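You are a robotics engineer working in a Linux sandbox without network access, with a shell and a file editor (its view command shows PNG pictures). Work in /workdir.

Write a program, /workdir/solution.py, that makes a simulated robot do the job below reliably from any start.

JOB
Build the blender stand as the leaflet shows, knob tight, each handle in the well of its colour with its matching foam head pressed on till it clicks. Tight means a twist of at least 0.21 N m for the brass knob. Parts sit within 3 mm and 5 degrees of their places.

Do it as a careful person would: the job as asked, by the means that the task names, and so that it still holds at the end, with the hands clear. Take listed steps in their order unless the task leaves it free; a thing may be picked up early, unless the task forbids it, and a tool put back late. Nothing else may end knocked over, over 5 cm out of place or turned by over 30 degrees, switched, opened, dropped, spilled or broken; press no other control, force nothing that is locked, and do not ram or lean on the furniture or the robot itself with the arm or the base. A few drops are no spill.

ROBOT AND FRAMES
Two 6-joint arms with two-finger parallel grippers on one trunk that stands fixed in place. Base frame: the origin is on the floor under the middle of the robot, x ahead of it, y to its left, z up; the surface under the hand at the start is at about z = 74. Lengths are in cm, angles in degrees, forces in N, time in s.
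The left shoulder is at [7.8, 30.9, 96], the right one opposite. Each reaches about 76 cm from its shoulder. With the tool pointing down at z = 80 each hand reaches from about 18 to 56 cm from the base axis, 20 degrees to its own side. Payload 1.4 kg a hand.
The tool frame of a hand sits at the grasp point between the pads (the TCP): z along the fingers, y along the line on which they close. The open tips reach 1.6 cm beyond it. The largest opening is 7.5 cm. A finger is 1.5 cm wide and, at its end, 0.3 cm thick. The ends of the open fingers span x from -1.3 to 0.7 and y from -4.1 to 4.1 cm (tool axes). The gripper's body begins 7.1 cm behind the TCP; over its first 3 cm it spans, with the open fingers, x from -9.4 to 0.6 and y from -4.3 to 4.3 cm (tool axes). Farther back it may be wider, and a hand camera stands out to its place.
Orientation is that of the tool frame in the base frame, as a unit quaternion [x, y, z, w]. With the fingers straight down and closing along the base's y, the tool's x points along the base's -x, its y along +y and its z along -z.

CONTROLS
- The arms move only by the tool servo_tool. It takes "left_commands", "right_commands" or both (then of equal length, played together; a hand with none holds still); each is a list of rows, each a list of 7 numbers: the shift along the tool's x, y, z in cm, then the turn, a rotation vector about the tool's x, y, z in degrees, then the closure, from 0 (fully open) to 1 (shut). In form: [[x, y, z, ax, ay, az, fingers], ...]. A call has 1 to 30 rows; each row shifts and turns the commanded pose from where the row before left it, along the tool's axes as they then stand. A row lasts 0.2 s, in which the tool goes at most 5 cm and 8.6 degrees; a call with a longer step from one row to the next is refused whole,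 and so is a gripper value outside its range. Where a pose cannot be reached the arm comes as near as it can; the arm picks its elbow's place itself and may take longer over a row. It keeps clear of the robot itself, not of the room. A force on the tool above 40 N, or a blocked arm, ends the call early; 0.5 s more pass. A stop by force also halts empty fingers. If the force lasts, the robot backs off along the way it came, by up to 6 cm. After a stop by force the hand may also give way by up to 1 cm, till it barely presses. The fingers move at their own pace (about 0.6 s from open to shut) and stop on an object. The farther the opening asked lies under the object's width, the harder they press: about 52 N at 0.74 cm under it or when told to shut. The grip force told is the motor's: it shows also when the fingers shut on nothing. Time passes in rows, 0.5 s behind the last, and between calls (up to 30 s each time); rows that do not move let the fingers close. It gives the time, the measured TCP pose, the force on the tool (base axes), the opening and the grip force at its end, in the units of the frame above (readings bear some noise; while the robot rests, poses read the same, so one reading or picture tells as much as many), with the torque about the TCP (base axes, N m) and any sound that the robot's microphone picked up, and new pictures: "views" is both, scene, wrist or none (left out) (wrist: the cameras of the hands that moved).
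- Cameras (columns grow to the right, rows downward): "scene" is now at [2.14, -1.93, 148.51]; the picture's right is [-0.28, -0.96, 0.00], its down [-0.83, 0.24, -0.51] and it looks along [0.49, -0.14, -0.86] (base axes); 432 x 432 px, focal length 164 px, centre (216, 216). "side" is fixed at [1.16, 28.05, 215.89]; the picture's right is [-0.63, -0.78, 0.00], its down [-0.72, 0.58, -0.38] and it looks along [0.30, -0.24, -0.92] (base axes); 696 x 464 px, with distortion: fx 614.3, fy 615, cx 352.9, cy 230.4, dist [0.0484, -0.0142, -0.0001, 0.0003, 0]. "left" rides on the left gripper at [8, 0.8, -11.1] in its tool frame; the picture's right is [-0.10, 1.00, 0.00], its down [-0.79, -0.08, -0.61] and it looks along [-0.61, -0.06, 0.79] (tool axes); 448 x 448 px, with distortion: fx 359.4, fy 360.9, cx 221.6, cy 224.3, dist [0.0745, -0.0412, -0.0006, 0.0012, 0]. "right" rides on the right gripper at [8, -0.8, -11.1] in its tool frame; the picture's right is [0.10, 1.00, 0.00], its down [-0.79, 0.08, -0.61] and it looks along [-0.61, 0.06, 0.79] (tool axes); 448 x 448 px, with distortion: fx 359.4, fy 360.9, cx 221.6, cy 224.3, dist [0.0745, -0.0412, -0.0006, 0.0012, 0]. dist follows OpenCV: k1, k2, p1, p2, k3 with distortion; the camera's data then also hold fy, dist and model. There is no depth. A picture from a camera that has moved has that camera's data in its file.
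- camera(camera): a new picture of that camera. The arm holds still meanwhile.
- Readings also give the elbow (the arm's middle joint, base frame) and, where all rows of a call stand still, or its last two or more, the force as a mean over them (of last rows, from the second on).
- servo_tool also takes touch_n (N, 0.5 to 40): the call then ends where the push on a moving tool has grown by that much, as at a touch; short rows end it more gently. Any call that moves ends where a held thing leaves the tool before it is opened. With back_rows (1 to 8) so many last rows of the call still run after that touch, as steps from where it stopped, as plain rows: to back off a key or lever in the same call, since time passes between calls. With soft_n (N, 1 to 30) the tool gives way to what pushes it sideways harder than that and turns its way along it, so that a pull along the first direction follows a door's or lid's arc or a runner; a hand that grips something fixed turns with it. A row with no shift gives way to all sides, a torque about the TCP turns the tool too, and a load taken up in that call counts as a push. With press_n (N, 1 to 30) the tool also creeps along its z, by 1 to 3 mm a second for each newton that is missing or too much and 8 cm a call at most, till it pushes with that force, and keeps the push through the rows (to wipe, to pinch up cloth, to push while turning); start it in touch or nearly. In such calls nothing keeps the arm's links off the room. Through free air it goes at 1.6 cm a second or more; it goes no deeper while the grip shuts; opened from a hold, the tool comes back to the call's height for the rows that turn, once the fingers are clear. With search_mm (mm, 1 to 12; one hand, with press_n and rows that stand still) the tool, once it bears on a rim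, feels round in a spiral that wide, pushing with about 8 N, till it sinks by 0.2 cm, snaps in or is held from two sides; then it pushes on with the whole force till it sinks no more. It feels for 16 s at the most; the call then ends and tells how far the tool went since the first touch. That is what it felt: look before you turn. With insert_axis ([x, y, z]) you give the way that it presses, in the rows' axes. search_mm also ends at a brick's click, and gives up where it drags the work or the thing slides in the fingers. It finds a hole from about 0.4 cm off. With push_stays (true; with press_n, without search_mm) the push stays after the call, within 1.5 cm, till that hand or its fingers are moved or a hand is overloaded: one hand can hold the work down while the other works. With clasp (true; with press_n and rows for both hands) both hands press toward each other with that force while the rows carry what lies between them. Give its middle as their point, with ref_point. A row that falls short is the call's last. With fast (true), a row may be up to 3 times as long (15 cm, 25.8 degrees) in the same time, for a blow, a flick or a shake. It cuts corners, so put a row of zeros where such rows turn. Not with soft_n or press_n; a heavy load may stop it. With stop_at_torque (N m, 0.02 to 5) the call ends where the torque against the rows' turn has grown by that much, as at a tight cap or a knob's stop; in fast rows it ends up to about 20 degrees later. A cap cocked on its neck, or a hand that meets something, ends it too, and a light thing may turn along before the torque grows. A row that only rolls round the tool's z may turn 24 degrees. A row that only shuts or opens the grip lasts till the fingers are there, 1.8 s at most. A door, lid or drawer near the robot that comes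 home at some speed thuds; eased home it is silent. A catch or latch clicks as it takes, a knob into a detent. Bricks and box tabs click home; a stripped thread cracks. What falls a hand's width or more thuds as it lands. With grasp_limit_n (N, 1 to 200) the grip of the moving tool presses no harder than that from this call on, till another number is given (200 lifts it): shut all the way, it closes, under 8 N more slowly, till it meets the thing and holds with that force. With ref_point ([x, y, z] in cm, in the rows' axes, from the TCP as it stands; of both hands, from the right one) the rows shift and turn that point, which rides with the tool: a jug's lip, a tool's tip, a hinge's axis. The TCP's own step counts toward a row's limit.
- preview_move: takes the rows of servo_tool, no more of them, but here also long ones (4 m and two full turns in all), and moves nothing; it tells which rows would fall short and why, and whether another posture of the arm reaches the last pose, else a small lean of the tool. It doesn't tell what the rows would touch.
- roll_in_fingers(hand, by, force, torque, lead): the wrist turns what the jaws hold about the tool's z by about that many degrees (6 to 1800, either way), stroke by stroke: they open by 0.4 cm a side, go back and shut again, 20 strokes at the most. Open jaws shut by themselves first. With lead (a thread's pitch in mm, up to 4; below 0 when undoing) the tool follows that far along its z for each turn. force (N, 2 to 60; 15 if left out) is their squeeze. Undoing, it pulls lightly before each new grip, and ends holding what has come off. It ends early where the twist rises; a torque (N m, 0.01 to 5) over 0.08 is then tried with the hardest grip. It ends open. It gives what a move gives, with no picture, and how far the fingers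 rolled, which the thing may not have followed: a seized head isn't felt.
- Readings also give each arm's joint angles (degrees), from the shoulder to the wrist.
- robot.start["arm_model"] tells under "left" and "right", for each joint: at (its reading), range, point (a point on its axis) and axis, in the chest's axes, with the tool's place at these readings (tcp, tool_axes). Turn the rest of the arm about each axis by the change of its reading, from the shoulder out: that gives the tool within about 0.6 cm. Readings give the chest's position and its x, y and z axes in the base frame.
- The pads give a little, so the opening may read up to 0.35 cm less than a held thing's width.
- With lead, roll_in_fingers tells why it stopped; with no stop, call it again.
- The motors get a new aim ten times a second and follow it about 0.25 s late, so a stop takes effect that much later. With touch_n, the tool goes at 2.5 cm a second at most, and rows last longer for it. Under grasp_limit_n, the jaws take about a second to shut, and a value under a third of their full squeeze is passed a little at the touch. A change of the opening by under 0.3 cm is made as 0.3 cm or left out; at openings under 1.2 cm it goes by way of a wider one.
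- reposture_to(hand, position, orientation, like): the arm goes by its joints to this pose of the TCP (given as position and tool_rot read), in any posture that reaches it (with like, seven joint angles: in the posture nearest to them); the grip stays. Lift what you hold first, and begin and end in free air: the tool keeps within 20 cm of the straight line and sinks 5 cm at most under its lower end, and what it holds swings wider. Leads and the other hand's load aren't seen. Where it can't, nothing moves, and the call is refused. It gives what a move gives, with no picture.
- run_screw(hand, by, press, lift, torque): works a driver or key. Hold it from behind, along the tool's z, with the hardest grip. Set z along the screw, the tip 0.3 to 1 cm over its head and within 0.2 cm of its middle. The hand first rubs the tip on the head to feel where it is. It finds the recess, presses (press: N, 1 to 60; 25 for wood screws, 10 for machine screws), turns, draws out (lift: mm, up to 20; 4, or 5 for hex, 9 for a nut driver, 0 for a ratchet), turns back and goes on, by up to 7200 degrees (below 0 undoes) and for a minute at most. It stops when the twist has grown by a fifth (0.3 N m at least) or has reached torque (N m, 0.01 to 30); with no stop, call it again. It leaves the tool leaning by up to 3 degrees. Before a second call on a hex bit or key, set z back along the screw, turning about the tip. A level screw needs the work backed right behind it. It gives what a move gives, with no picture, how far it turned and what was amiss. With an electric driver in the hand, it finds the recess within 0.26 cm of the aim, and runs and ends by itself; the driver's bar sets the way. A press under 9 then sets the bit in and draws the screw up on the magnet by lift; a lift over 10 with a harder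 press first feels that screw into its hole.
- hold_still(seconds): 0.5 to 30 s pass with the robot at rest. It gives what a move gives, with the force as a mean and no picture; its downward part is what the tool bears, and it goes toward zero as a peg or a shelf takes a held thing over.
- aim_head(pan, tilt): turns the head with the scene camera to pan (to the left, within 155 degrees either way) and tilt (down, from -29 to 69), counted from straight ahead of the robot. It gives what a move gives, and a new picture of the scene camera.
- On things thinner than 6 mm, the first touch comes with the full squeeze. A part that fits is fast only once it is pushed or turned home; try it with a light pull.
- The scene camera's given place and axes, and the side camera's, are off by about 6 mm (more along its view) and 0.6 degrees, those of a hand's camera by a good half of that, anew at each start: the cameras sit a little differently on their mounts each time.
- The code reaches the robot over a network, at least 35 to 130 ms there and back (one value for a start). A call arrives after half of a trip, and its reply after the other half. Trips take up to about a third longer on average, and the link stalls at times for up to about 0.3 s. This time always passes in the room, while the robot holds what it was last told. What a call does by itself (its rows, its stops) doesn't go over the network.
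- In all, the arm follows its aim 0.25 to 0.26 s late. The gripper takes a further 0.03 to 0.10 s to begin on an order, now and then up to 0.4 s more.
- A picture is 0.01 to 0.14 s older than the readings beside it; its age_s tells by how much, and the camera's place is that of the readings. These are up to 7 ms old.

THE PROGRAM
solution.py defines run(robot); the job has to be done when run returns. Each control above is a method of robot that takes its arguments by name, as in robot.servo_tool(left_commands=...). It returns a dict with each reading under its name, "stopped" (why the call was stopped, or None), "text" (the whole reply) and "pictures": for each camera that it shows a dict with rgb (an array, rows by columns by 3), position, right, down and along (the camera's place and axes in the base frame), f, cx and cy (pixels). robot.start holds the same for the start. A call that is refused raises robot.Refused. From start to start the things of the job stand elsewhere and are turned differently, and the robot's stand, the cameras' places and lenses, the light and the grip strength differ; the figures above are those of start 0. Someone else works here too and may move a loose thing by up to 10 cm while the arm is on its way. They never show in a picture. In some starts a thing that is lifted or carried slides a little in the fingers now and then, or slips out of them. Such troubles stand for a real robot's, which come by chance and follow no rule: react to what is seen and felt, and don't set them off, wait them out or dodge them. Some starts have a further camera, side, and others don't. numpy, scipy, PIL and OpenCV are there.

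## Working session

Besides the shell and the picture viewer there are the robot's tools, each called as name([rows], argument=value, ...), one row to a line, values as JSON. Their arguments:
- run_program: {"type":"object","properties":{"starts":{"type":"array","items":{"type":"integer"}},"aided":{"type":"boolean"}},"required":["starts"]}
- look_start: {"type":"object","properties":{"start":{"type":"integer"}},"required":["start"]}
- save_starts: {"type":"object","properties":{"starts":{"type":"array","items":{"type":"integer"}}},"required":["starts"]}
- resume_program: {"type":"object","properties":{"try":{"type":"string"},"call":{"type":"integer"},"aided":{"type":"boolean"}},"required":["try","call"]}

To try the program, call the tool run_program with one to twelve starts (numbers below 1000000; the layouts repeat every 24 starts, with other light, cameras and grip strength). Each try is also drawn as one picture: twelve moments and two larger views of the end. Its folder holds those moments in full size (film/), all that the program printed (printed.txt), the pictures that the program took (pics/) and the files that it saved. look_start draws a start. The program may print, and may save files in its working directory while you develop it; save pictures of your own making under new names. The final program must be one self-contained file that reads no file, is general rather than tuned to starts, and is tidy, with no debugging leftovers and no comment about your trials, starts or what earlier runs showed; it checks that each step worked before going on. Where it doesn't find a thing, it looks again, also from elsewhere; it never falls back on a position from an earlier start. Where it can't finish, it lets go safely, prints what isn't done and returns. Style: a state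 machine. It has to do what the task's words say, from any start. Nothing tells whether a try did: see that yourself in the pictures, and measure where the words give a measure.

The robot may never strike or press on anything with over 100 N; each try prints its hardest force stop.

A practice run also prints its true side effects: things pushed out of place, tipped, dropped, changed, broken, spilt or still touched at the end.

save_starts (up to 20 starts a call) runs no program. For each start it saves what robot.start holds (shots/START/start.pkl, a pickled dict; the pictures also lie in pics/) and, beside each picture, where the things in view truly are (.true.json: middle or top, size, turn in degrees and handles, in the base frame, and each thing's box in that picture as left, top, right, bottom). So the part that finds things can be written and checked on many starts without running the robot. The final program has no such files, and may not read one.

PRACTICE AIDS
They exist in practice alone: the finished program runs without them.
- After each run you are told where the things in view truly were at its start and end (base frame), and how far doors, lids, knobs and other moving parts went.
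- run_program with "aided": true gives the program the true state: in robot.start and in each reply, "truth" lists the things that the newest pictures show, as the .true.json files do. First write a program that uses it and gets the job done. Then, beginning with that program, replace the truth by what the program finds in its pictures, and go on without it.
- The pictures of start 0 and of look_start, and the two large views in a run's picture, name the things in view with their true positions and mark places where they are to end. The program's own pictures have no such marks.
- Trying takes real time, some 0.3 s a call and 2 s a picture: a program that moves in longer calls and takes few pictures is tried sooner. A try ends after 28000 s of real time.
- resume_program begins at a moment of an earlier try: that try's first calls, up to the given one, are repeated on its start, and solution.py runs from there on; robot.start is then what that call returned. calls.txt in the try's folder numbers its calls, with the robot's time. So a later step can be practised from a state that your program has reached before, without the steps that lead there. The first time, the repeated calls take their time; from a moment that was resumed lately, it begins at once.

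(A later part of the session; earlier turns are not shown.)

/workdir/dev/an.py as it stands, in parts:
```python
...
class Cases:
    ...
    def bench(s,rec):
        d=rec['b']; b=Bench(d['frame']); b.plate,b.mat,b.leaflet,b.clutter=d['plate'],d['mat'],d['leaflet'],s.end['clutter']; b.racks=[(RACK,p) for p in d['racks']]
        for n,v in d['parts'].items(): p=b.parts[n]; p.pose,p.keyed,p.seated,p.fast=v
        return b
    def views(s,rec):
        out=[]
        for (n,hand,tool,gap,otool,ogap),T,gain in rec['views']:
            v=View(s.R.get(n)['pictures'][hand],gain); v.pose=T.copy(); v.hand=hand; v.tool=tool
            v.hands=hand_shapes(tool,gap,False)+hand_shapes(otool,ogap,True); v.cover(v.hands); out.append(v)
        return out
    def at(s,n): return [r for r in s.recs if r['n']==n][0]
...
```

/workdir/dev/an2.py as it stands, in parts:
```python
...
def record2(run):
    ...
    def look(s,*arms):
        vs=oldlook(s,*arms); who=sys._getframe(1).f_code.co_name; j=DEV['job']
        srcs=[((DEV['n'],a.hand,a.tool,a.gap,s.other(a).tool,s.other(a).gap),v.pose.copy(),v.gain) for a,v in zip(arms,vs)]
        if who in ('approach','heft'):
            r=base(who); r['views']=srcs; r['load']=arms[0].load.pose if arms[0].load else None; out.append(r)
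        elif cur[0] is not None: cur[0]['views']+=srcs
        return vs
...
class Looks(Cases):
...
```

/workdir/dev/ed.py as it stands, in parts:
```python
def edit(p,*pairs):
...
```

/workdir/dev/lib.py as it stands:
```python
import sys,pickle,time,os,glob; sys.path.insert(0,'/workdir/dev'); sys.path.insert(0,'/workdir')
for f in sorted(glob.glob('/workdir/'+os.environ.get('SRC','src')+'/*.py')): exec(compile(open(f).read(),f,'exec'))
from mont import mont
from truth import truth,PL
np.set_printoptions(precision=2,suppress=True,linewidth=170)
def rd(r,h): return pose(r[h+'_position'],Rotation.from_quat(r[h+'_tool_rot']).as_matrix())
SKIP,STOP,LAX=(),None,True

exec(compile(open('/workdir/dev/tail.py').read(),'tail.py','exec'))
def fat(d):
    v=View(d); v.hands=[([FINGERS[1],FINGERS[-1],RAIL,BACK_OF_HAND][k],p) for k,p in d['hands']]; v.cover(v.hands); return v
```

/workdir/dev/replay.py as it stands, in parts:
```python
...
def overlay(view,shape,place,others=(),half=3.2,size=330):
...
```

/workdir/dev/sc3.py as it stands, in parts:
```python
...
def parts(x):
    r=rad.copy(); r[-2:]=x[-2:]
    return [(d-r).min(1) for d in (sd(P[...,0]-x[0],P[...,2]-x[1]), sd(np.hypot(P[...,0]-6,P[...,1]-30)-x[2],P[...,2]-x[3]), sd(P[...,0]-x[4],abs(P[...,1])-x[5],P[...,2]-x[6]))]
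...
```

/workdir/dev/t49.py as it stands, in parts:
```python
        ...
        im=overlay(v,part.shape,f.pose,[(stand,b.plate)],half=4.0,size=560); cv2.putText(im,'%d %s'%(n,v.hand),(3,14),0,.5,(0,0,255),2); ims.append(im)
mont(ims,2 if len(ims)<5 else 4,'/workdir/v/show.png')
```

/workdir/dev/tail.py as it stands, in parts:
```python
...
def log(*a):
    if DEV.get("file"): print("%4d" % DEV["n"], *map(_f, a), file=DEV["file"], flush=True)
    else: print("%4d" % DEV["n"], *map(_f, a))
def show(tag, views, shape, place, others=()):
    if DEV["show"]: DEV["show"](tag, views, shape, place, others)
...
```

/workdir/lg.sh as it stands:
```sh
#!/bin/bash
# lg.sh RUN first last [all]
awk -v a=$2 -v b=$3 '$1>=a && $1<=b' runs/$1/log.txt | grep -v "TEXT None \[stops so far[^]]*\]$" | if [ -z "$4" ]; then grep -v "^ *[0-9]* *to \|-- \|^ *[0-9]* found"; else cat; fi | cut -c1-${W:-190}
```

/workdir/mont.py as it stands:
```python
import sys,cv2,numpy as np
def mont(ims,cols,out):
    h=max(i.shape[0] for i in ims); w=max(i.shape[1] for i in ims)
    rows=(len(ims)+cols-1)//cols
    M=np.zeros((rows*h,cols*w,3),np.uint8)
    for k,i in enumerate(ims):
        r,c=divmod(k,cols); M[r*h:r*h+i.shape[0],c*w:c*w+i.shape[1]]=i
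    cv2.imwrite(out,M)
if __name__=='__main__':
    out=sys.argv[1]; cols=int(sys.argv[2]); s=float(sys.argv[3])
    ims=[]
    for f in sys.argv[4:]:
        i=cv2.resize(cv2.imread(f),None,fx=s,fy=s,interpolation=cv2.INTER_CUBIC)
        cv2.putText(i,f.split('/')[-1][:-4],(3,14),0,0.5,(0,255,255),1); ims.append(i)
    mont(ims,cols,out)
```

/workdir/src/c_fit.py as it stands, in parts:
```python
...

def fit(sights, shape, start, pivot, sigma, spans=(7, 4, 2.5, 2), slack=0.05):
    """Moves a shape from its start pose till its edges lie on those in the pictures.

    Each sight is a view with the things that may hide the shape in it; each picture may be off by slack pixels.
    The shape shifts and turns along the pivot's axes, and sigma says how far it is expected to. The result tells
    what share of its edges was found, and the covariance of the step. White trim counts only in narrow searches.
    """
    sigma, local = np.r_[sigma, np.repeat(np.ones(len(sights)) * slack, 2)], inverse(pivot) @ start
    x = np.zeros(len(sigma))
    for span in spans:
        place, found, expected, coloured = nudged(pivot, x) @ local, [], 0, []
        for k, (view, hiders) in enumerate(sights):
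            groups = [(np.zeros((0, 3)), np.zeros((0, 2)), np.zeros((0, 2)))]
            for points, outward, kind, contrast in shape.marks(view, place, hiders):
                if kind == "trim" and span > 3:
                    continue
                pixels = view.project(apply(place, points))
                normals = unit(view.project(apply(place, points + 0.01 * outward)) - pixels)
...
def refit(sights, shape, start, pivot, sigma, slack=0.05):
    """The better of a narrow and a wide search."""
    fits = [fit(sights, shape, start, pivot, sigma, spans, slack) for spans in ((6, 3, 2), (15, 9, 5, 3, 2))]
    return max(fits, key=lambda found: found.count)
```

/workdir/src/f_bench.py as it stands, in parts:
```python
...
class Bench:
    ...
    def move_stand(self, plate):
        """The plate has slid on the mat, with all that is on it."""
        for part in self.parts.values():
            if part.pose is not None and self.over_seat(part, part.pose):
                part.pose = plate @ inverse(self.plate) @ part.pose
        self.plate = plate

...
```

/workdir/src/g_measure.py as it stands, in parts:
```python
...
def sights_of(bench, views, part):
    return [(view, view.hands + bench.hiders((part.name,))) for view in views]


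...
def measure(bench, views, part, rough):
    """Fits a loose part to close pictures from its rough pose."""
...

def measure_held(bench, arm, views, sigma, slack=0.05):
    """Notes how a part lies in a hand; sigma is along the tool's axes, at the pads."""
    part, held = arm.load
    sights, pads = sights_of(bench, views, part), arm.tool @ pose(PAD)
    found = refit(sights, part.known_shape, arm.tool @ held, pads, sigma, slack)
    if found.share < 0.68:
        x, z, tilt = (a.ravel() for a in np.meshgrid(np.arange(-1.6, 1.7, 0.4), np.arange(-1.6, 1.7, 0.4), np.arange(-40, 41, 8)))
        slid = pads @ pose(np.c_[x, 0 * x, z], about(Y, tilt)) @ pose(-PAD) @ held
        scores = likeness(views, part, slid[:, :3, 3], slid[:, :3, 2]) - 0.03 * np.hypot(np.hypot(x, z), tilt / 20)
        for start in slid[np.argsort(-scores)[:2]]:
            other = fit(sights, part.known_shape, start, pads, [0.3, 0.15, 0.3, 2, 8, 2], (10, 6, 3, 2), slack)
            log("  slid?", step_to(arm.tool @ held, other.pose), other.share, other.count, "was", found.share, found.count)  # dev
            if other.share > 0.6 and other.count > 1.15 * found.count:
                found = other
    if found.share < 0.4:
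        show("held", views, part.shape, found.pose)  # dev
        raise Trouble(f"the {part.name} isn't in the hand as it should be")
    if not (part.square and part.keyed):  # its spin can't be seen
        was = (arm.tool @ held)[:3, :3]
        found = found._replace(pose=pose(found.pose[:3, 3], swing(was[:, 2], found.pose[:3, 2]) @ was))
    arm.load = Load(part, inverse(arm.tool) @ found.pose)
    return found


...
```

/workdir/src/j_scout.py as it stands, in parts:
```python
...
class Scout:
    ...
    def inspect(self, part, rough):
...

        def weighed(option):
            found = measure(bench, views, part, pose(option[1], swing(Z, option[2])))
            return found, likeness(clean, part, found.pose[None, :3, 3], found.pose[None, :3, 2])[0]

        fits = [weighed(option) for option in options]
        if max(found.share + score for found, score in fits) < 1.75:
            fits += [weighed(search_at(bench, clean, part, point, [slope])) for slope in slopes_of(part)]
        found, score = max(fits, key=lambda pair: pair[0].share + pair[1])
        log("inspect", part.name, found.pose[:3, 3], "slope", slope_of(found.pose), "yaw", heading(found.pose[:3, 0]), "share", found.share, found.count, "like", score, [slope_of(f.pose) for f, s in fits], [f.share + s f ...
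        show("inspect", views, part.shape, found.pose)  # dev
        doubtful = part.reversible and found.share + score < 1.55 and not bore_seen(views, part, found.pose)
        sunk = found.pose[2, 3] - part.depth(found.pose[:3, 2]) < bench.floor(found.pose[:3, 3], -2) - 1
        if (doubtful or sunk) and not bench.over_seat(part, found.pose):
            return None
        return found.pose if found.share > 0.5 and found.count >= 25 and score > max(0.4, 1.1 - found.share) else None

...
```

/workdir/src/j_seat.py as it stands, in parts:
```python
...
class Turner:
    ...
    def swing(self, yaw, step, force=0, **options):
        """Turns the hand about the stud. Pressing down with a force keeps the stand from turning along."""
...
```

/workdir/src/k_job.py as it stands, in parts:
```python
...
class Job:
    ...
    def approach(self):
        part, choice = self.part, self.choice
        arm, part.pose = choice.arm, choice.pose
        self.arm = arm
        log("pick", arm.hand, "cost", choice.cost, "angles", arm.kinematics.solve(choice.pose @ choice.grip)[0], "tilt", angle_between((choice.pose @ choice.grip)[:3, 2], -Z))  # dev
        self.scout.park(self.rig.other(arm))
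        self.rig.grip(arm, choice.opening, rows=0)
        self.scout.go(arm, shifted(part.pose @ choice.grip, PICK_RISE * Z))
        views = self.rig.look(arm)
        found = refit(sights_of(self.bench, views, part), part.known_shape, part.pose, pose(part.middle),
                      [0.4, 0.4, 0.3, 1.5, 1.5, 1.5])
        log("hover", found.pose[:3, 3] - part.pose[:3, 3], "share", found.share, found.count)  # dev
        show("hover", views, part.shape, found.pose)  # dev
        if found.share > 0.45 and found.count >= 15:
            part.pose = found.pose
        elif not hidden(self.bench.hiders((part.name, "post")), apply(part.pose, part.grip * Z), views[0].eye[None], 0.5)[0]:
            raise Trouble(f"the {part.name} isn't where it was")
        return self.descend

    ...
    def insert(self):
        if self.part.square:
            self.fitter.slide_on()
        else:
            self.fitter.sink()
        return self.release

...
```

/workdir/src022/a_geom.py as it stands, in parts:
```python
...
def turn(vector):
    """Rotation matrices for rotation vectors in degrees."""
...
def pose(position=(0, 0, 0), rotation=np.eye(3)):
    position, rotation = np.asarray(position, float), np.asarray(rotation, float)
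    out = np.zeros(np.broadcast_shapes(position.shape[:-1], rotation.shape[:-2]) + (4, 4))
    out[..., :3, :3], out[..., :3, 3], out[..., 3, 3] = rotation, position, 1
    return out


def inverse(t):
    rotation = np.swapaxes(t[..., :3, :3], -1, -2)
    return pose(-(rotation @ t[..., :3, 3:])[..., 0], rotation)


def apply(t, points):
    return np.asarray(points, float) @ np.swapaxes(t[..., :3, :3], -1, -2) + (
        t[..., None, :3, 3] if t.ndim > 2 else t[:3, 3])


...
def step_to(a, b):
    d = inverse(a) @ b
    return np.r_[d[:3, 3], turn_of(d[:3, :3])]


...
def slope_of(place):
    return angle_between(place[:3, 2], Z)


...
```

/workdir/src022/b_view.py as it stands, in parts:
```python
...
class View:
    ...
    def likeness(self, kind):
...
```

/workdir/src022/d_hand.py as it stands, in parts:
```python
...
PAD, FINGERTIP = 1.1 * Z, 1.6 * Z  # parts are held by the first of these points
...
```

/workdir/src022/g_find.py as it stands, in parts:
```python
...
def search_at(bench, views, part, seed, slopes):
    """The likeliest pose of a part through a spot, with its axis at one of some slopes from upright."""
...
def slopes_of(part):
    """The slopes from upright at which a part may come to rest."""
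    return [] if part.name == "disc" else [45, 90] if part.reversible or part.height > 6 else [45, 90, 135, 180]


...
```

```bash
cd /workdir && W=190 ./lg.sh 022_start95 712 790 | grep -v "   to \|TEXT" | head -70; echo; W=190 ./lg.sh 022_start90 718 790 | grep -v "   to \|TEXT" | head -70
```

```text
 714 seek 0.60 [29.70 11.74 75.44] 45.95
 718 inspect orange handle [27.84 15.51 75.39] slope 20.54 yaw 0.02 share 0.67 80 like 0.68 [43.14 39.79 8.38 20.54 105.79] [0.74 1.00 0.95 1.35 0.98]
 718 pick right cost 0.16 angles [73.64 40.34 88.78 23.80 15.77 -13.89] tilt 31.04
 722 hover [0.30 -0.38 0.67] share 0.54 56
 728 grasp: miss [-0.01 0.06 -0.04 -0.20 -0.11 -0.24] gap 2.70 of 2.50 force [-0.58 0.44 4.17] moved [-0.04 -0.03 0.06 0.17 -0.28 0.08] sag [0.21 0.46 -0.71 0.19 0.10 0.25]
 730   slid? [0.15 1.45 -0.23 8.79 -0.33 -0.27] 0.40 37 was 0.51 52
 730   slid? [-0.09 -0.02 -0.07 -1.70 1.35 -0.15] 0.51 52 was 0.51 52
 730 held [-0.09 -0.06 0.01 -0.99 1.05 0.05] share 0.51 52 gap 2.70
 730 put True [41.04 -12.43 76.15] slope 0.00 angles [26.94 22.67 110.53 25.45 0.43 -1.91] tilt 21.36
 731 observer -85.29 [-15.88 20.69 6.99]
 736   slid? [0.05 0.71 -0.73 5.37 -0.69 -0.10] 0.39 56 was 0.50 70
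 736   slid? [0.05 0.62 0.07 5.15 -1.17 0.17] 0.52 73 was 0.50 70
 736   sight: change [-0.09 0.61 0.04 5.07 -0.52 0.44] share 0.50 70 at [-0.05 0.77 5.87 5.17 -0.36 0.39] [0.10 0.10]
 741   slid? [-0.08 0.00 -0.06 -0.30 1.99 -0.41] 0.46 69 was 0.53 80
 741   slid? [-0.04 0.05 -1.18 0.04 0.05 0.06] 0.50 64 was 0.53 80
 741   sight: change [-0.08 0.05 -0.04 0.24 1.66 -0.64] share 0.53 80 at [-0.09 -0.05 4.85 0.19 1.50 -0.53] [0.10 0.10]
 746   PECK 1
 749   slid? [-0.11 -0.55 -0.16 -4.49 0.87 -0.42] 0.62 95 was 0.59 91
 749   slid? [-0.12 -0.55 -0.16 -4.43 0.94 -0.38] 0.59 91 was 0.59 91
 749   sight: change [-0.12 -0.55 -0.16 -4.42 0.97 -0.30] share 0.59 91 at [-0.12 -0.55 5.02 -4.32 0.87 -0.27] [0.10 0.10]
 756   PECK 2
 760   slid? [-0.18 -1.20 0.03 -9.40 1.02 -0.44] 0.51 82 was 0.62 98
 760   slid? [-0.21 -1.27 -0.53 -9.12 1.79 -0.48] 0.39 63 was 0.62 98
 760   sight: change [-0.19 -1.17 0.28 -9.44 2.05 -0.44] share 0.62 98 at [-0.15 -1.03 5.60 -9.49 1.89 -0.40] [0.10 0.10]
 768   PECK 3
 771   slid? [-0.10 -1.09 -0.23 -8.83 -0.28 -0.66] 0.58 98 was 0.50 82
 771   slid? [-0.11 -1.05 -0.33 -8.21 0.09 -0.64] 0.46 79 was 0.50 82
 771   sight: change [-0.12 -0.94 0.12 -7.51 0.92 -1.07] share 0.50 82 at [-0.20 -1.24 5.46 -7.62 0.86 -0.74] [0.10 0.10]
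 780   PECK 4
 783   slid? [-0.16 -1.89 0.06 -16.29 -0.04 -0.48] 0.50 89 was 0.43 70
 783   slid? [-0.15 -1.91 -0.10 -15.80 -0.43 -0.88] 0.39 72 was 0.43 70
 783   sight: change [-0.02 0.09 0.01 0.98 -0.03 0.16] share 0.43 70 at [-0.14 0.17 5.25 1.19 0.16 0.38] [0.10 0.10]

 718 inspect teal handle [25.29 23.66 74.81] slope 0.01 yaw 0.00 share 0.83 95 like 0.68 [0.01 0.01 0.01 47.55 91.12] [1.51 1.51 1.51 0.96 1.07]
 718 pick right cost 0.53 angles [70.25 55.02 61.23 33.73 0.13 0.22] tilt 30.01
 723 hover [0.41 0.45 -0.49] share 0.58 49
 729 grasp: miss [-0.34 -0.04 -0.33 -0.04 -0.50 0.20] gap 2.41 of 2.50 force [2.54 7.33 1.36] moved [-0.08 -0.07 0.04 0.05 -0.33 0.07] sag [-0.37 0.01 -0.02 -0.09 -0.28 -0.35]
 731   slid? [0.87 2.49 0.71 23.07 -8.44 0.14] 0.39 30 was 0.60 64
 731   slid? [1.08 3.24 0.86 26.14 -8.41 0.02] 0.34 25 was 0.60 64
 731 held [-0.31 -0.88 0.50 -8.48 2.88 -0.07] share 0.60 64 gap 2.41
 731 put True [51.18 -3.15 76.15] slope 0.00 angles [23.22 48.93 72.54 37.92 -33.61 -55.73] tilt 38.79
 732 observer -111.66 [-23.44 9.71 9.23]
 737   slid? [0.22 0.47 0.08 8.83 -2.17 0.14] 0.56 80 was 0.60 85
 737   slid? [0.22 0.46 0.16 8.89 -2.27 0.24] 0.61 87 was 0.60 85
 737   sight: change [0.21 0.45 0.17 8.67 -2.09 0.16] share 0.60 85 at [0.18 0.45 5.92 8.78 -2.20 0.38] [0.10 0.10]
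 737 PRINT Trouble: the teal handle or the stand has shifted.
 739   slid? [0.35 1.25 -0.19 10.89 -3.85 0.30] 0.70 66 was 0.57 58
 739   slid? [0.31 1.10 -0.05 9.03 -3.22 0.09] 0.70 65 was 0.57 58
 739 held [0.03 0.18 -0.01 -1.75 0.00 -0.34] share 0.57 58 gap 2.41
 739 put True [51.18 -3.15 76.15] slope 0.00 angles [25.30 53.78 61.41 50.05 -28.23 -61.56] tilt 31.57
 741 observer -116.69 [-26.04 10.79 10.26]
 746   sight: change [-0.16 -0.05 0.68 3.35 0.00 0.03] share 0.85 110 at [-0.10 -0.08 6.56 3.26 0.01 -0.03] [0.10 0.10]
 746 PRINT Trouble: the teal handle or the stand has shifted.
 747 put False [30.68 0.46 74.80] slope 0.00 angles [51.80 22.69 120.95 7.98 2.16 0.88] tilt 28.45
 765 inspect blue handle [39.18 12.03 74.81] slope 0.00 yaw -0.00 share 0.94 87 like 0.67 [0.00 0.00 0.00 0.00 94.52] [1.61 1.60 1.60 1.59 0.77]
 765 pick left cost 0.23 angles [-28.21 15.93 126.36 7.72 0.90 1.55] tilt 30.00
 768 hover [-0.28 0.16 0.04] share 0.81 68
 774 grasp: miss [0.02 0.07 0.00 -0.02 0.14 -0.21] gap 2.45 of 2.50 force [-4.33 2.09 1.38] moved [-0.06 -0.03 0.01 -0.04 0.02 0.06] sag [0.09 -0.12 -0.04 -0.09 -0.13 0.02]
 776 held [0.07 -0.20 -0.07 -0.36 -0.77 0.05] share 0.86 83 gap 2.45
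 776 put True [49.74 1.37 76.15] slope 0.00 angles [-30.57 44.93 75.58 33.47 13.90 26.35] tilt 29.27
 777 observer 85.53 [-23.44 -9.71 9.23]
 781   sight: change [-0.01 0.04 0.13 -0.02 1.03 -1.34] share 0.87 123 at [-0.02 0.02 5.73 0.05 1.35 -1.12] [0.10 0.10]
 785   sight: change [0.02 -0.05 -0.06 0.13 -0.13 -2.17] share 0.81 117 at [0.03 0.07 4.81 0.25 -0.20 -1.95] [0.10 0.10]
```

```bash
cd /workdir/dev && grep -n "def overlay" -A25 *.py | head -50; cat > t52.py <<'EOF'
"""t52.py RUN n...: inspect / hover / heft looks with the fit"""
from an2 import *
C=Looks(sys.argv[1]); ims=[]
for n in map(int,sys.argv[2:]):
    r=C.at(n); b=C.bench(r); V=C.views(r); part=b.parts[r['part']]
    if r['kind']=='inspect': P=r['result'] if r['result'] is not None else r['rough']
    elif r['kind']=='approach':
        f=refit(sights_of(b,V,part),part.known_shape,part.pose,pose(part.middle),[0.4,0.4,0.3,1.5,1.5,1.5]); P=f.pose; print(n,f.share,f.count)
    else:
        tool=V[0].tool; f=refit(sights_of(b,V,part),part.known_shape,tool@r['load'],tool@pose(PAD),[0.15,0.15,0.15,2,3,2]); P=f.pose; print(n,f.share,f.count)
    for v in V:
        im=overlay(v,part.shape,P,[],half=6.0,size=400); cv2.putText(im,'%d %s %s'%(n,r['kind'],v.hand),(3,14),0,.5,(0,0,255),2); ims.append(im)
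mont(ims,min(len(ims),4),'/workdir/v/show.png')
EOF
python3 t52.py 022_start95 718 722 730 && cp ../v/show.png ../v/a.png && python3 t52.py 022_start90 718 723 731 739
```

```text
replay.py:21:def overlay(view,shape,place,others=(),half=3.2,size=330):
replay.py-22-    c=apply(place,np.mean([p.middle for p in shape.pieces],0)); half=max(half,max(p.radius+np.linalg.norm(apply(place,p.middle)-c) for p in shape.pieces)*1.15)
replay.py-23-    px=view.project(c); k=size/2/(half*view.focal[0]/np.linalg.norm(c-view.eye))
replay.py-24-    M=np.array([[-k,0,size/2+k*px[0]],[0,-k,size/2+k*px[1]]])
replay.py-25-    im=cv2.warpAffine(np.clip(view.rgb*getattr(view,"gain",1),0,255).astype(np.uint8)[...,::-1].copy(),M,(size,size),flags=cv2.INTER_CUBIC)
replay.py-26-    for sh,pl,col in [(s,p,(0,255,255)) for s,p in others]+[(shape,place,(255,0,255))]:
replay.py-27-        for pts,_,_,_ in sh.marks(view,pl,view.hands+[(s,p) for s,p in list(others)+[(shape,place)] if s is not sh]):
replay.py-28-            for q in view.project(apply(pl,pts))@M[:,:2].T+M[:,2]: cv2.circle(im,tuple(np.rint(q).astype(int).tolist()),1,col,-1)
replay.py-29-    return im
replay.py-30-def replay(run,first=0,last=10**9,tags=None,quiet=False,out='/workdir/v/show.png',cols=5):
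replay.py-31-    ims=[]
replay.py-32-    def sh(tag,views,shape,place,others):
replay.py-33-        if DEV['n']>=first and (tags is None or tag in tags):
replay.py-34-            for v in views:
replay.py-35-                im=overlay(v,shape,place,others); cv2.putText(im,'%d %s'%(DEV['n'],tag),(3,14),0,.5,(0,0,255),2); ims.append(im)
replay.py-36-    DEV['show']=sh; job=Job(Replay(run,last)); DEV['job']=job
replay.py-37-    g=vars(lib); old=g['log']; g['log']=lambda *a: old(*a) if DEV['n']>=first and not quiet else None
replay.py-38-    try: job.run()
replay.py-39-    except End: pass
replay.py-40-    g['log']=old
replay.py-41-    if ims: mont(ims[:30],cols,out)
replay.py-42-    return job
replay.py-43-if __name__=='__main__':
replay.py-44-    a=sys.argv; replay('/workdir/runs/'+a[1],int(a[2]) if len(a)>2 else 0,int(a[3]) if len(a)>3 else 10**9,a[4].split(',') if len(a)>4 else None,quiet=True)
722 0.5192307692307693 54
730 0.5098039215686274 52
723 0.5764705882352941 49
731 0.5981308411214953 64
739 0.5686274509803921 58
```

View /workdir/v/a.png

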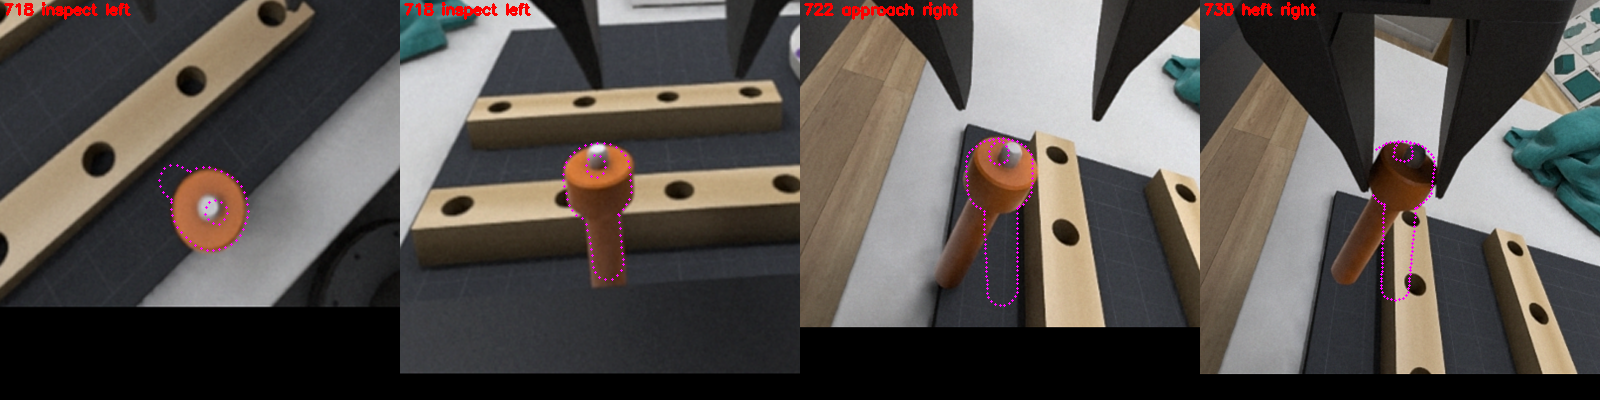

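View /workdir/v/show.png

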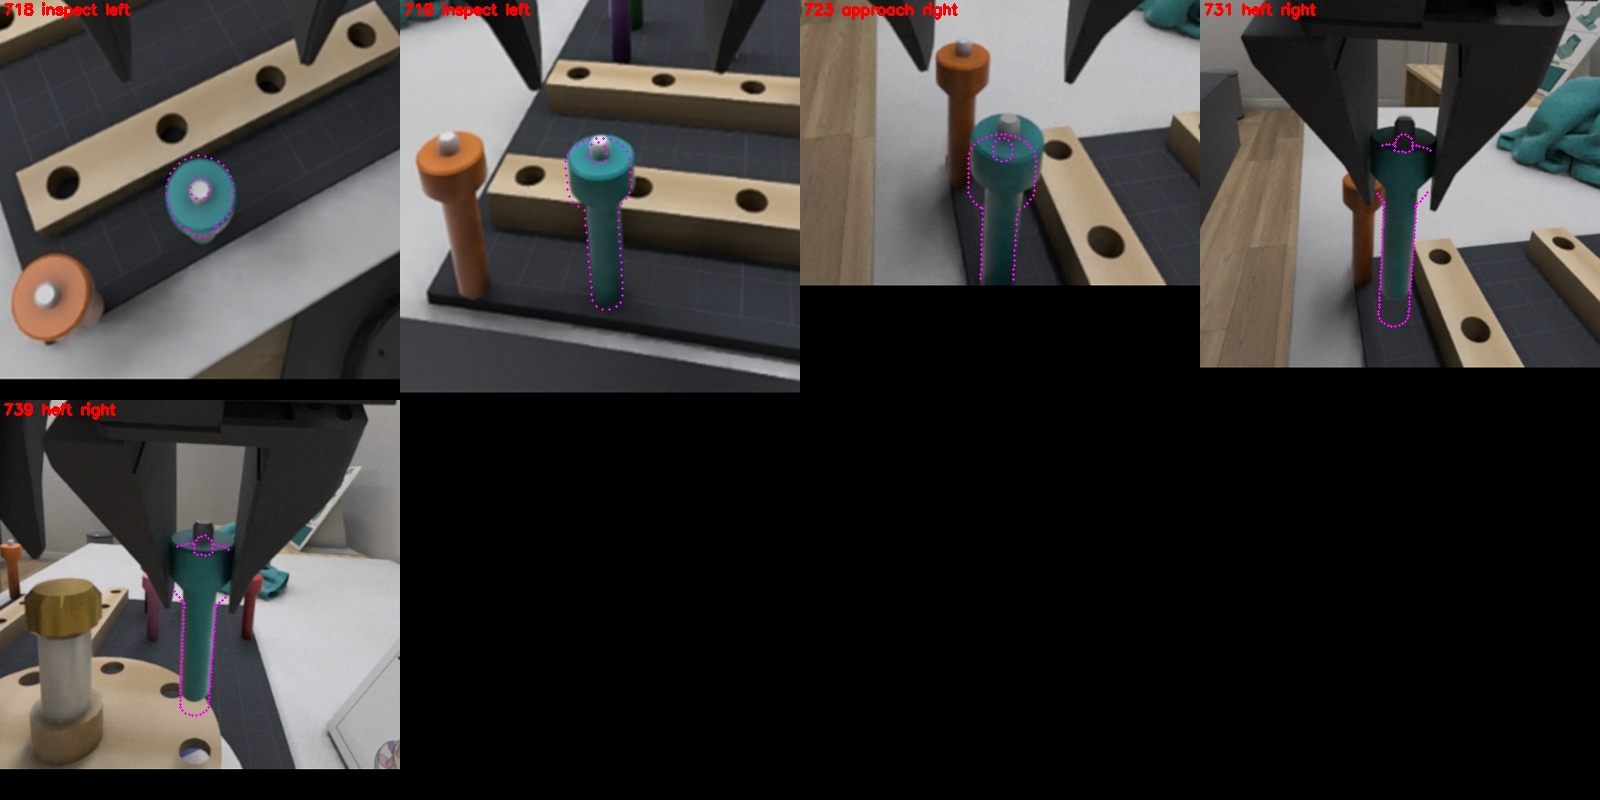

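```bash
cd /workdir && python3 - <<'EOF'
import sys; sys.path.insert(0,'/workdir/dev')
from ed import edit
edit('g_measure.py',
('def measure_held(bench','    if found.share < 0.4:\n        show'),
'''def track(bench, views, part, start, pivot, sigma, reach, slack=0.05):
    """Fits a part near a pose. If too little of it is found there, its colour is sought within a wider reach."""
    sights, rng = sights_of(bench, views, part), np.random.default_rng(0)
    found = refit(sights, part.known_shape, start, pivot, sigma, slack)
    for _ in range(2 * (found.share < 0.72)):
        best = np.zeros(6)
        for scale, count in ((1, 1500), (0.4, 400), (0.2, 200)):
            steps = best + scale * rng.uniform(-1, 1, (count, 6))
            places = pivot @ pose(steps[:, :3] * reach[:3], turn(steps[:, 3:] * reach[3:])) @ inverse(pivot) @ start
            scores = likeness(views, part, places[:, :3, 3], places[:, :3, 2]) - 0.05 * np.linalg.norm(steps, axis=1)
            best, place = steps[scores.argmax()], places[scores.argmax()]
        other = fit(sights, part.known_shape, place, pivot, np.maximum(np.divide(reach, 5), sigma), (8, 5, 3, 2), slack)
        log("  sought", step_to(start, other.pose), other.share, other.count, "was", found.share, found.count, scores.max())  # dev
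        if other.share > 0.6 and other.count > 1.12 * found.count:
            found = other
    return found


def measure_held(bench, arm, views, sigma, slack=0.05):
    """Notes how a part lies in a hand; sigma is along the tool's axes, at the pads."""
    part, held = arm.load
    found = track(bench, views, part, arm.tool @ held, arm.tool @ pose(PAD), sigma, [1.6, 0.2, 1.6, 20, 40, 20], slack)
''')
edit('k_job.py',
'''        found = refit(sights_of(self.bench, views, part), part.known_shape, part.pose, pose(part.middle),
                      [0.4, 0.4, 0.3, 1.5, 1.5, 1.5])
''','''        found = track(self.bench, views, part, part.pose, pose(part.middle), [0.4, 0.4, 0.3, 1.5, 1.5, 1.5],
                      [1.5, 1.5, 0.7, 4, 4, 4])
''')
edit('j_scout.py',
('        def weighed(option):','        log("inspect"'),
'''        def weighed(option):
            found = measure(bench, views, part, pose(option[1], swing(Z, option[2])))
            score = likeness(clean, part, found.pose[None, :3, 3], found.pose[None, :3, 2])[0]
            return found.share + score - 0.1 * (slope_of(found.pose) > 1), found, score

        fits = [weighed(option) for option in options]
        if max(merit for merit, _, _ in fits) < 1.65:
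            fits += [weighed(search_at(bench, clean, part, point, [slope])) for slope in slopes_of(part)]
            top = apply(max(fits, key=lambda option: option[0])[1].pose, part.grip * Z)
            fits.append(weighed(search_at(bench, clean, part, top, [0])))
        _, found, score = max(fits, key=lambda option: option[0])
''',
'[slope_of(f.pose) for f, s in fits], [f.share + s for f, s in fits])','[slope_of(f.pose) for m, f, s in fits], [m for m, f, s in fits])')
EOF
cd dev; cat > t53.py <<'EOF'
"""t53.py RUN...: track() on the recorded hover / heft / sight looks whose plain fit is poor"""
from an2 import *
import lib,time
ims=[]; logs=[]
vars(lib)['log']=lambda *a: logs.append(a)
def out(run,n,kind,part,start,f0,f,V,dt):
    ch=f.count!=f0.count
    print(run[-2:],n,kind,part.name,'%.2f/%d -> %.2f/%d'%(f0.share,f0.count,f.share,f.count),'CHANGED' if ch else '',step_to(start,f.pose) if ch else '',[('%.2f/%d %.2f'%(a[2],a[3],a[-1])) for a in logs],'%.1fs'%dt,flush=True)
    if ch:
        for v in V:
            im=overlay(v,part.shape,f.pose,[],half=5.0,size=300); cv2.putText(im,'%s %d %s %s'%(run[-2:],n,kind,v.hand),(3,14),0,.5,(0,0,255),2); ims.append(im)
for run in sys.argv[1:]:
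    C=Looks(run)
    for r in C.recs:
        if r['kind']=='inspect': continue
        b=C.bench(r); V=C.views(r); part=b.parts[r['part']]; tool=V[0].tool
        if r['kind']=='approach': start,pivot,sig,reach=part.pose,pose(part.middle),[0.4,0.4,0.3,1.5,1.5,1.5],[1.5,1.5,0.7,4,4,4]
        else: start,pivot,sig,reach=tool@r['load'],tool@pose(PAD),[0.15,0.15,0.15,2,3,2],[1.6,0.2,1.6,20,40,20]
        f0=refit(sights_of(b,V,part),part.known_shape,start,pivot,sig)
        if f0.share>=0.72: continue
        logs.clear(); t=time.process_time(); f=track(b,V,part,start,pivot,sig,reach); out(run,r['n'],r['kind'],part,start,f0,f,V,time.process_time()-t)
    C=Cases(run)
    for r in C.recs:
        if r['caller']!='sight': continue
        b=C.bench(r); V=C.views(r); b.move_stand(r['plate']); part=b.parts[r['part']]; tool=V[0].tool
        for v,T in zip(V,r['after']): v.pose=T
        start,pivot,sig,reach=r['held'][0],tool@pose(PAD),[0.3,0.3,0.3,1.5,3,1.5],[1.6,0.2,1.6,20,40,20]
        f0=refit(sights_of(b,V,part),part.known_shape,start,pivot,sig,r['slack'])
        if f0.share>=0.72: continue
        logs.clear(); t=time.process_time(); f=track(b,V,part,start,pivot,sig,reach,r['slack']); out(run,r['n'],'sight',part,start,f0,f,V,time.process_time()-t)
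if ims: mont(ims[:30],min(len(ims),6),'/workdir/v/show.png')
EOF
time python3 t53.py 022_start95 022_start90
```

```text
95 722 approach orange handle 0.52/54 -> 0.52/54   ['0.43/40 0.41', '0.55/52 0.39'] 0.3s
95 730 heft orange handle 0.51/52 -> 0.92/88 CHANGED [-2.65  0.65  0.53  6.26 22.61  2.17] ['0.92/88 0.72', '0.85/82 0.71'] 0.3s
95 736 sight orange handle 0.42/61 -> 0.81/117 CHANGED [-2.68  0.67  0.49  4.89 21.62 -5.15] ['0.81/117 0.74', '0.43/61 0.62'] 0.6s
95 741 sight orange handle 0.55/82 -> 0.84/127 CHANGED [-2.43  0.13  0.45  3.13 21.57  9.88] ['0.84/127 0.76', '0.88/134 0.77'] 0.6s
95 749 sight orange handle 0.58/89 -> 0.86/130 CHANGED [-2.5  -0.37  0.38 -4.14 20.87 -7.1 ] ['0.86/130 0.71', '0.40/55 0.64'] 0.6s
95 760 sight orange handle 0.58/91 -> 0.65/109 CHANGED [-2.87 -1.16  0.12 -9.64 22.44 -3.47] ['0.65/109 0.75', '0.67/111 0.75'] 0.6s
95 771 sight orange handle 0.54/90 -> 0.89/151 CHANGED [ -2.56  -0.86   0.44  -9.43  21.08 -11.62] ['0.89/151 0.79', '0.89/152 0.77'] 0.6s
95 783 sight orange handle 0.44/72 -> 0.90/161 CHANGED [ -2.87  -1.63   0.66 -13.3   24.54   6.2 ] ['0.90/161 0.81', '0.90/161 0.80'] 0.6s
95 950 sight teal head 0.72/61 -> 0.72/61   ['0.36/32 0.80', '0.34/23 0.78'] 0.7s
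95 954 sight teal head 0.67/70 -> 0.67/70   ['0.30/31 0.80', '0.64/67 0.78'] 0.7s
95 963 sight teal head 0.67/59 -> 0.67/59   ['0.65/55 0.75', '0.56/55 0.77'] 0.7s
95 973 sight teal head 0.71/58 -> 0.71/58   ['0.35/34 0.81', '0.38/40 0.75'] 0.7s
95 983 sight teal head 0.62/58 -> 0.62/58   ['0.31/32 0.81', '0.30/31 0.81'] 0.7s
95 1263 sight red head 0.72/69 -> 0.72/69   ['0.71/63 0.78', '0.70/67 0.81'] 0.8s
90 723 approach teal handle 0.58/49 -> 0.83/80 CHANGED [ 0.72  1.12  0.44  4.89 -1.6   1.76] ['0.83/80 0.69', '0.79/75 0.69'] 0.3s
90 731 heft teal handle 0.60/64 -> 0.60/64   ['0.50/45 0.66', '0.36/26 0.66'] 0.3s
90 739 heft teal handle 0.57/58 -> 0.71/68 CHANGED [ 0.31  1.12 -0.01 12.86 -4.   -1.91] ['0.71/68 0.70', '0.68/65 0.70'] 0.3s
90 1388 approach yellow head 0.65/53 -> 0.65/53   ['0.65/51 0.86', '0.63/51 0.87'] 0.4s
90 737 sight teal handle 0.59/84 -> 0.59/84   ['0.60/87 0.65', '0.52/74 0.68'] 0.7s
90 1262 sight teal head 0.67/54 -> 0.67/54   ['0.73/58 0.78', '0.77/60 0.78'] 0.7s
90 1583 sight blue head 0.56/47 -> 0.72/73 CHANGED [ 0.25 -0.09 -0.37 -3.5   3.34 -1.81] ['0.62/50 0.84', '0.72/73 0.81'] 0.7s
90 1598 sight blue head 0.68/52 -> 0.68/52   ['0.70/53 0.82', '0.75/56 0.82'] 0.7s
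real	1m12.471s
user	1m10.654s
sys	0m1.102s
```

```bash
cd /workdir && python3 - <<'EOF'
import sys; sys.path.insert(0,'/workdir/dev')
from ed import edit
edit('c_fit.py',
'spans=(7, 4, 2.5, 2), slack=0.05):','spans=(7, 4, 2.5, 2), slack=0.05, guess=(0,) * 6):',
'''and sigma says how far it is expected to. The result tells
    what share of its edges was found, and the covariance of the step. White trim counts only in narrow searches.
''','''beginning with a guess; sigma says how far it is expected to.
    The result tells what share of its edges was found, and the covariance of the step. White trim counts only in
    narrow searches.
''',
'    x = np.zeros(len(sigma))\n','    x = np.r_[guess, np.zeros(2 * len(sights))]\n')
edit('g_measure.py',
'''            best, place = steps[scores.argmax()], places[scores.argmax()]
        other = fit(sights, part.known_shape, place, pivot, np.maximum(np.divide(reach, 5), sigma), (8, 5, 3, 2), slack)
''','''            best = steps[scores.argmax()]
        other = fit(sights, part.known_shape, start, pivot, np.maximum(np.divide(reach, 3), sigma), (8, 5, 3, 2), slack,
                    best * reach)
''')
EOF
cd dev; time python3 t53.py 022_start95 022_start90; cat /tmp/an3.txt | tail -3
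```

```text
95 722 approach orange handle 0.52/54 -> 0.52/54   ['0.36/33 0.41', '0.52/49 0.39'] 0.3s
95 730 heft orange handle 0.51/52 -> 0.89/89 CHANGED [-2.65  0.61  0.59  6.13 22.72  0.08] ['0.89/89 0.72', '0.81/78 0.71'] 0.3s
95 736 sight orange handle 0.42/61 -> 0.79/114 CHANGED [-2.68  0.68  0.49  6.45 21.13  2.77] ['0.79/114 0.74', '0.43/61 0.62'] 0.6s
95 741 sight orange handle 0.55/82 -> 0.82/124 CHANGED [-2.43  0.14  0.45  1.3  21.83  0.35] ['0.82/124 0.76', '0.80/122 0.77'] 0.6s
95 749 sight orange handle 0.58/89 -> 0.87/134 CHANGED [-2.5  -0.37  0.39 -1.47 21.13  6.89] ['0.87/134 0.71', '0.35/48 0.64'] 0.6s
95 760 sight orange handle 0.58/91 -> 0.68/113 CHANGED [-2.87 -1.15  0.09 -9.75 22.23 -4.47] ['0.68/113 0.75', '0.68/113 0.75'] 0.6s
95 771 sight orange handle 0.54/90 -> 0.93/158 CHANGED [-2.57 -0.85  0.42 -6.08 22.14  5.18] ['0.93/158 0.79', '0.92/159 0.77'] 0.6s
95 783 sight orange handle 0.44/72 -> 0.87/156 CHANGED [ -2.87  -1.63   0.67 -14.91  23.65  -1.14] ['0.87/156 0.81', '0.91/163 0.80'] 0.6s
95 950 sight teal head 0.72/61 -> 0.72/61   ['0.69/57 0.80', '0.69/59 0.78'] 0.7s
95 954 sight teal head 0.67/70 -> 0.67/70   ['0.68/58 0.80', '0.71/75 0.78'] 0.7s
95 963 sight teal head 0.67/59 -> 0.67/59   ['0.64/56 0.75', '0.61/53 0.77'] 0.7s
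95 973 sight teal head 0.71/58 -> 0.71/58   ['0.73/53 0.81', '0.41/42 0.75'] 0.7s
95 983 sight teal head 0.62/58 -> 0.62/58   ['0.58/51 0.81', '0.63/48 0.81'] 0.7s
95 1263 sight red head 0.72/69 -> 0.72/69   ['0.78/71 0.78', '0.74/66 0.81'] 0.7s
90 723 approach teal handle 0.58/49 -> 0.79/74 CHANGED [ 0.69  1.    0.43  3.91 -1.21 -0.11] ['0.79/74 0.69', '0.81/77 0.69'] 0.3s
90 731 heft teal handle 0.60/64 -> 0.60/64   ['0.47/43 0.66', '0.38/28 0.66'] 0.3s
90 739 heft teal handle 0.57/58 -> 0.57/58   ['0.64/61 0.70', '0.66/63 0.70'] 0.3s
90 1388 approach yellow head 0.65/53 -> 0.65/53   ['0.65/53 0.86', '0.65/53 0.87'] 0.4s
90 737 sight teal handle 0.59/84 -> 0.59/84   ['0.62/87 0.65', '0.64/91 0.68'] 0.6s
90 1262 sight teal head 0.67/54 -> 0.77/61 CHANGED [-0.1  -0.11  0.1  -4.34 -2.8   2.13] ['0.77/61 0.78', '0.71/55 0.78'] 0.7s
90 1583 sight blue head 0.56/47 -> 0.70/73 CHANGED [ 0.28 -0.15 -0.34 -4.72  2.08  0.21] ['0.56/47 0.84', '0.70/73 0.81'] 0.7s
90 1598 sight blue head 0.68/52 -> 0.68/52   ['0.71/54 0.82', '0.69/52 0.82'] 0.7s
Trouble: the teal handle or the stand has shifted.
The stand is built.
022_start90 94 1624
real	1m9.691s
user	1m8.102s
sys	0m0.971s
```

View /workdir/v/show.png

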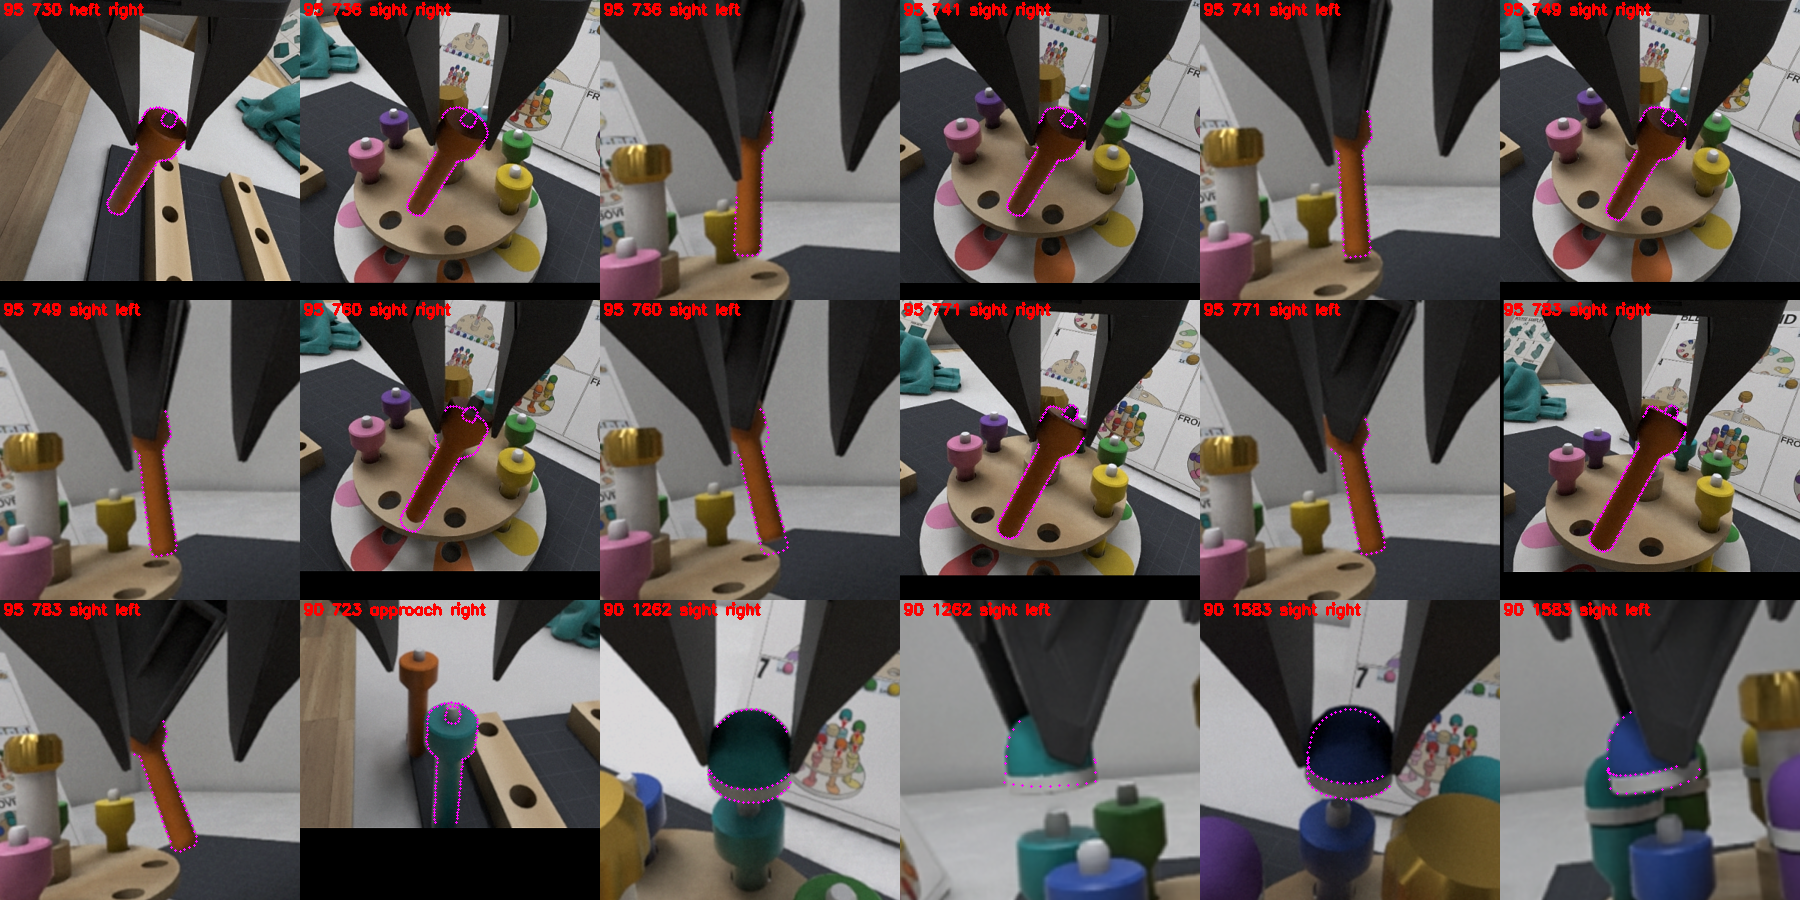

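```bash
cd /workdir/dev; cat > t54.py <<'EOF'
from an2 import *
import lib
C=Cases(sys.argv[1]); ims=[]
for n in map(int,sys.argv[2:]):
    r=C.at(n); b=C.bench(r); V=C.views(r); b.move_stand(r['plate']); part=b.parts[r['part']]; tool=V[0].tool
    for v,T in zip(V,r['after']): v.pose=T
    start,pivot,sig,reach=r['held'][0],tool@pose(PAD),[0.3,0.3,0.3,1.5,3,1.5],[1.6,0.2,1.6,20,40,20]
    f0=refit(sights_of(b,V,part),part.known_shape,start,pivot,sig,r['slack']); f=track(b,V,part,start,pivot,sig,reach,r['slack'])
    print(r['slack'],step_to(r['place'],f0.pose),step_to(r['place'],f.pose))
    for g in (f0,f):
        for v in V:
            im=overlay(v,part.shape,g.pose,[],half=2.6,size=440); cv2.putText(im,'%d %s %.2f'%(n,v.hand,g.share),(3,14),0,.5,(0,0,255),2); ims.append(im)
mont(ims,4,'/workdir/v/show.png')
EOF
python3 t54.py 022_start90 1262 1583; W=190 ../lg.sh 022_start90 1255 1285 | head -30;  W=190 ../lg.sh 022_start90 1575 1615 | head -50
```

```text
   0   sought [-0.10 -0.11 0.10 -4.34 -2.80 2.13] 0.77 61 was 0.67 54 0.78
   0   sought [-0.07 -0.15 0.08 -3.80 -3.26 -4.44] 0.71 55 was 0.77 61 0.78
[0.1, 0.1] [-0.1  -0.07  1.5  -1.57 -1.24  0.12] [-0.11 -0.07  1.58 -4.11 -2.81  2.4 ]
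   0   sought [0.22 -0.11 -0.12 2.68 -1.66 -7.71] 0.56 47 was 0.56 47 0.84
   0   sought [0.28 -0.15 -0.34 -4.72 2.08 0.21] 0.70 73 was 0.56 47 0.81
[0.1, 0.1] [ 0.43 -0.24  1.8   1.59 -1.97  0.19] [ 0.5  -0.29  1.59 -5.11  2.26  0.2 ]awk: fatal: cannot open file `runs/022_start90/log.txt' for reading: No such file or directory
awk: fatal: cannot open file `runs/022_start90/log.txt' for reading: No such file or directory
```

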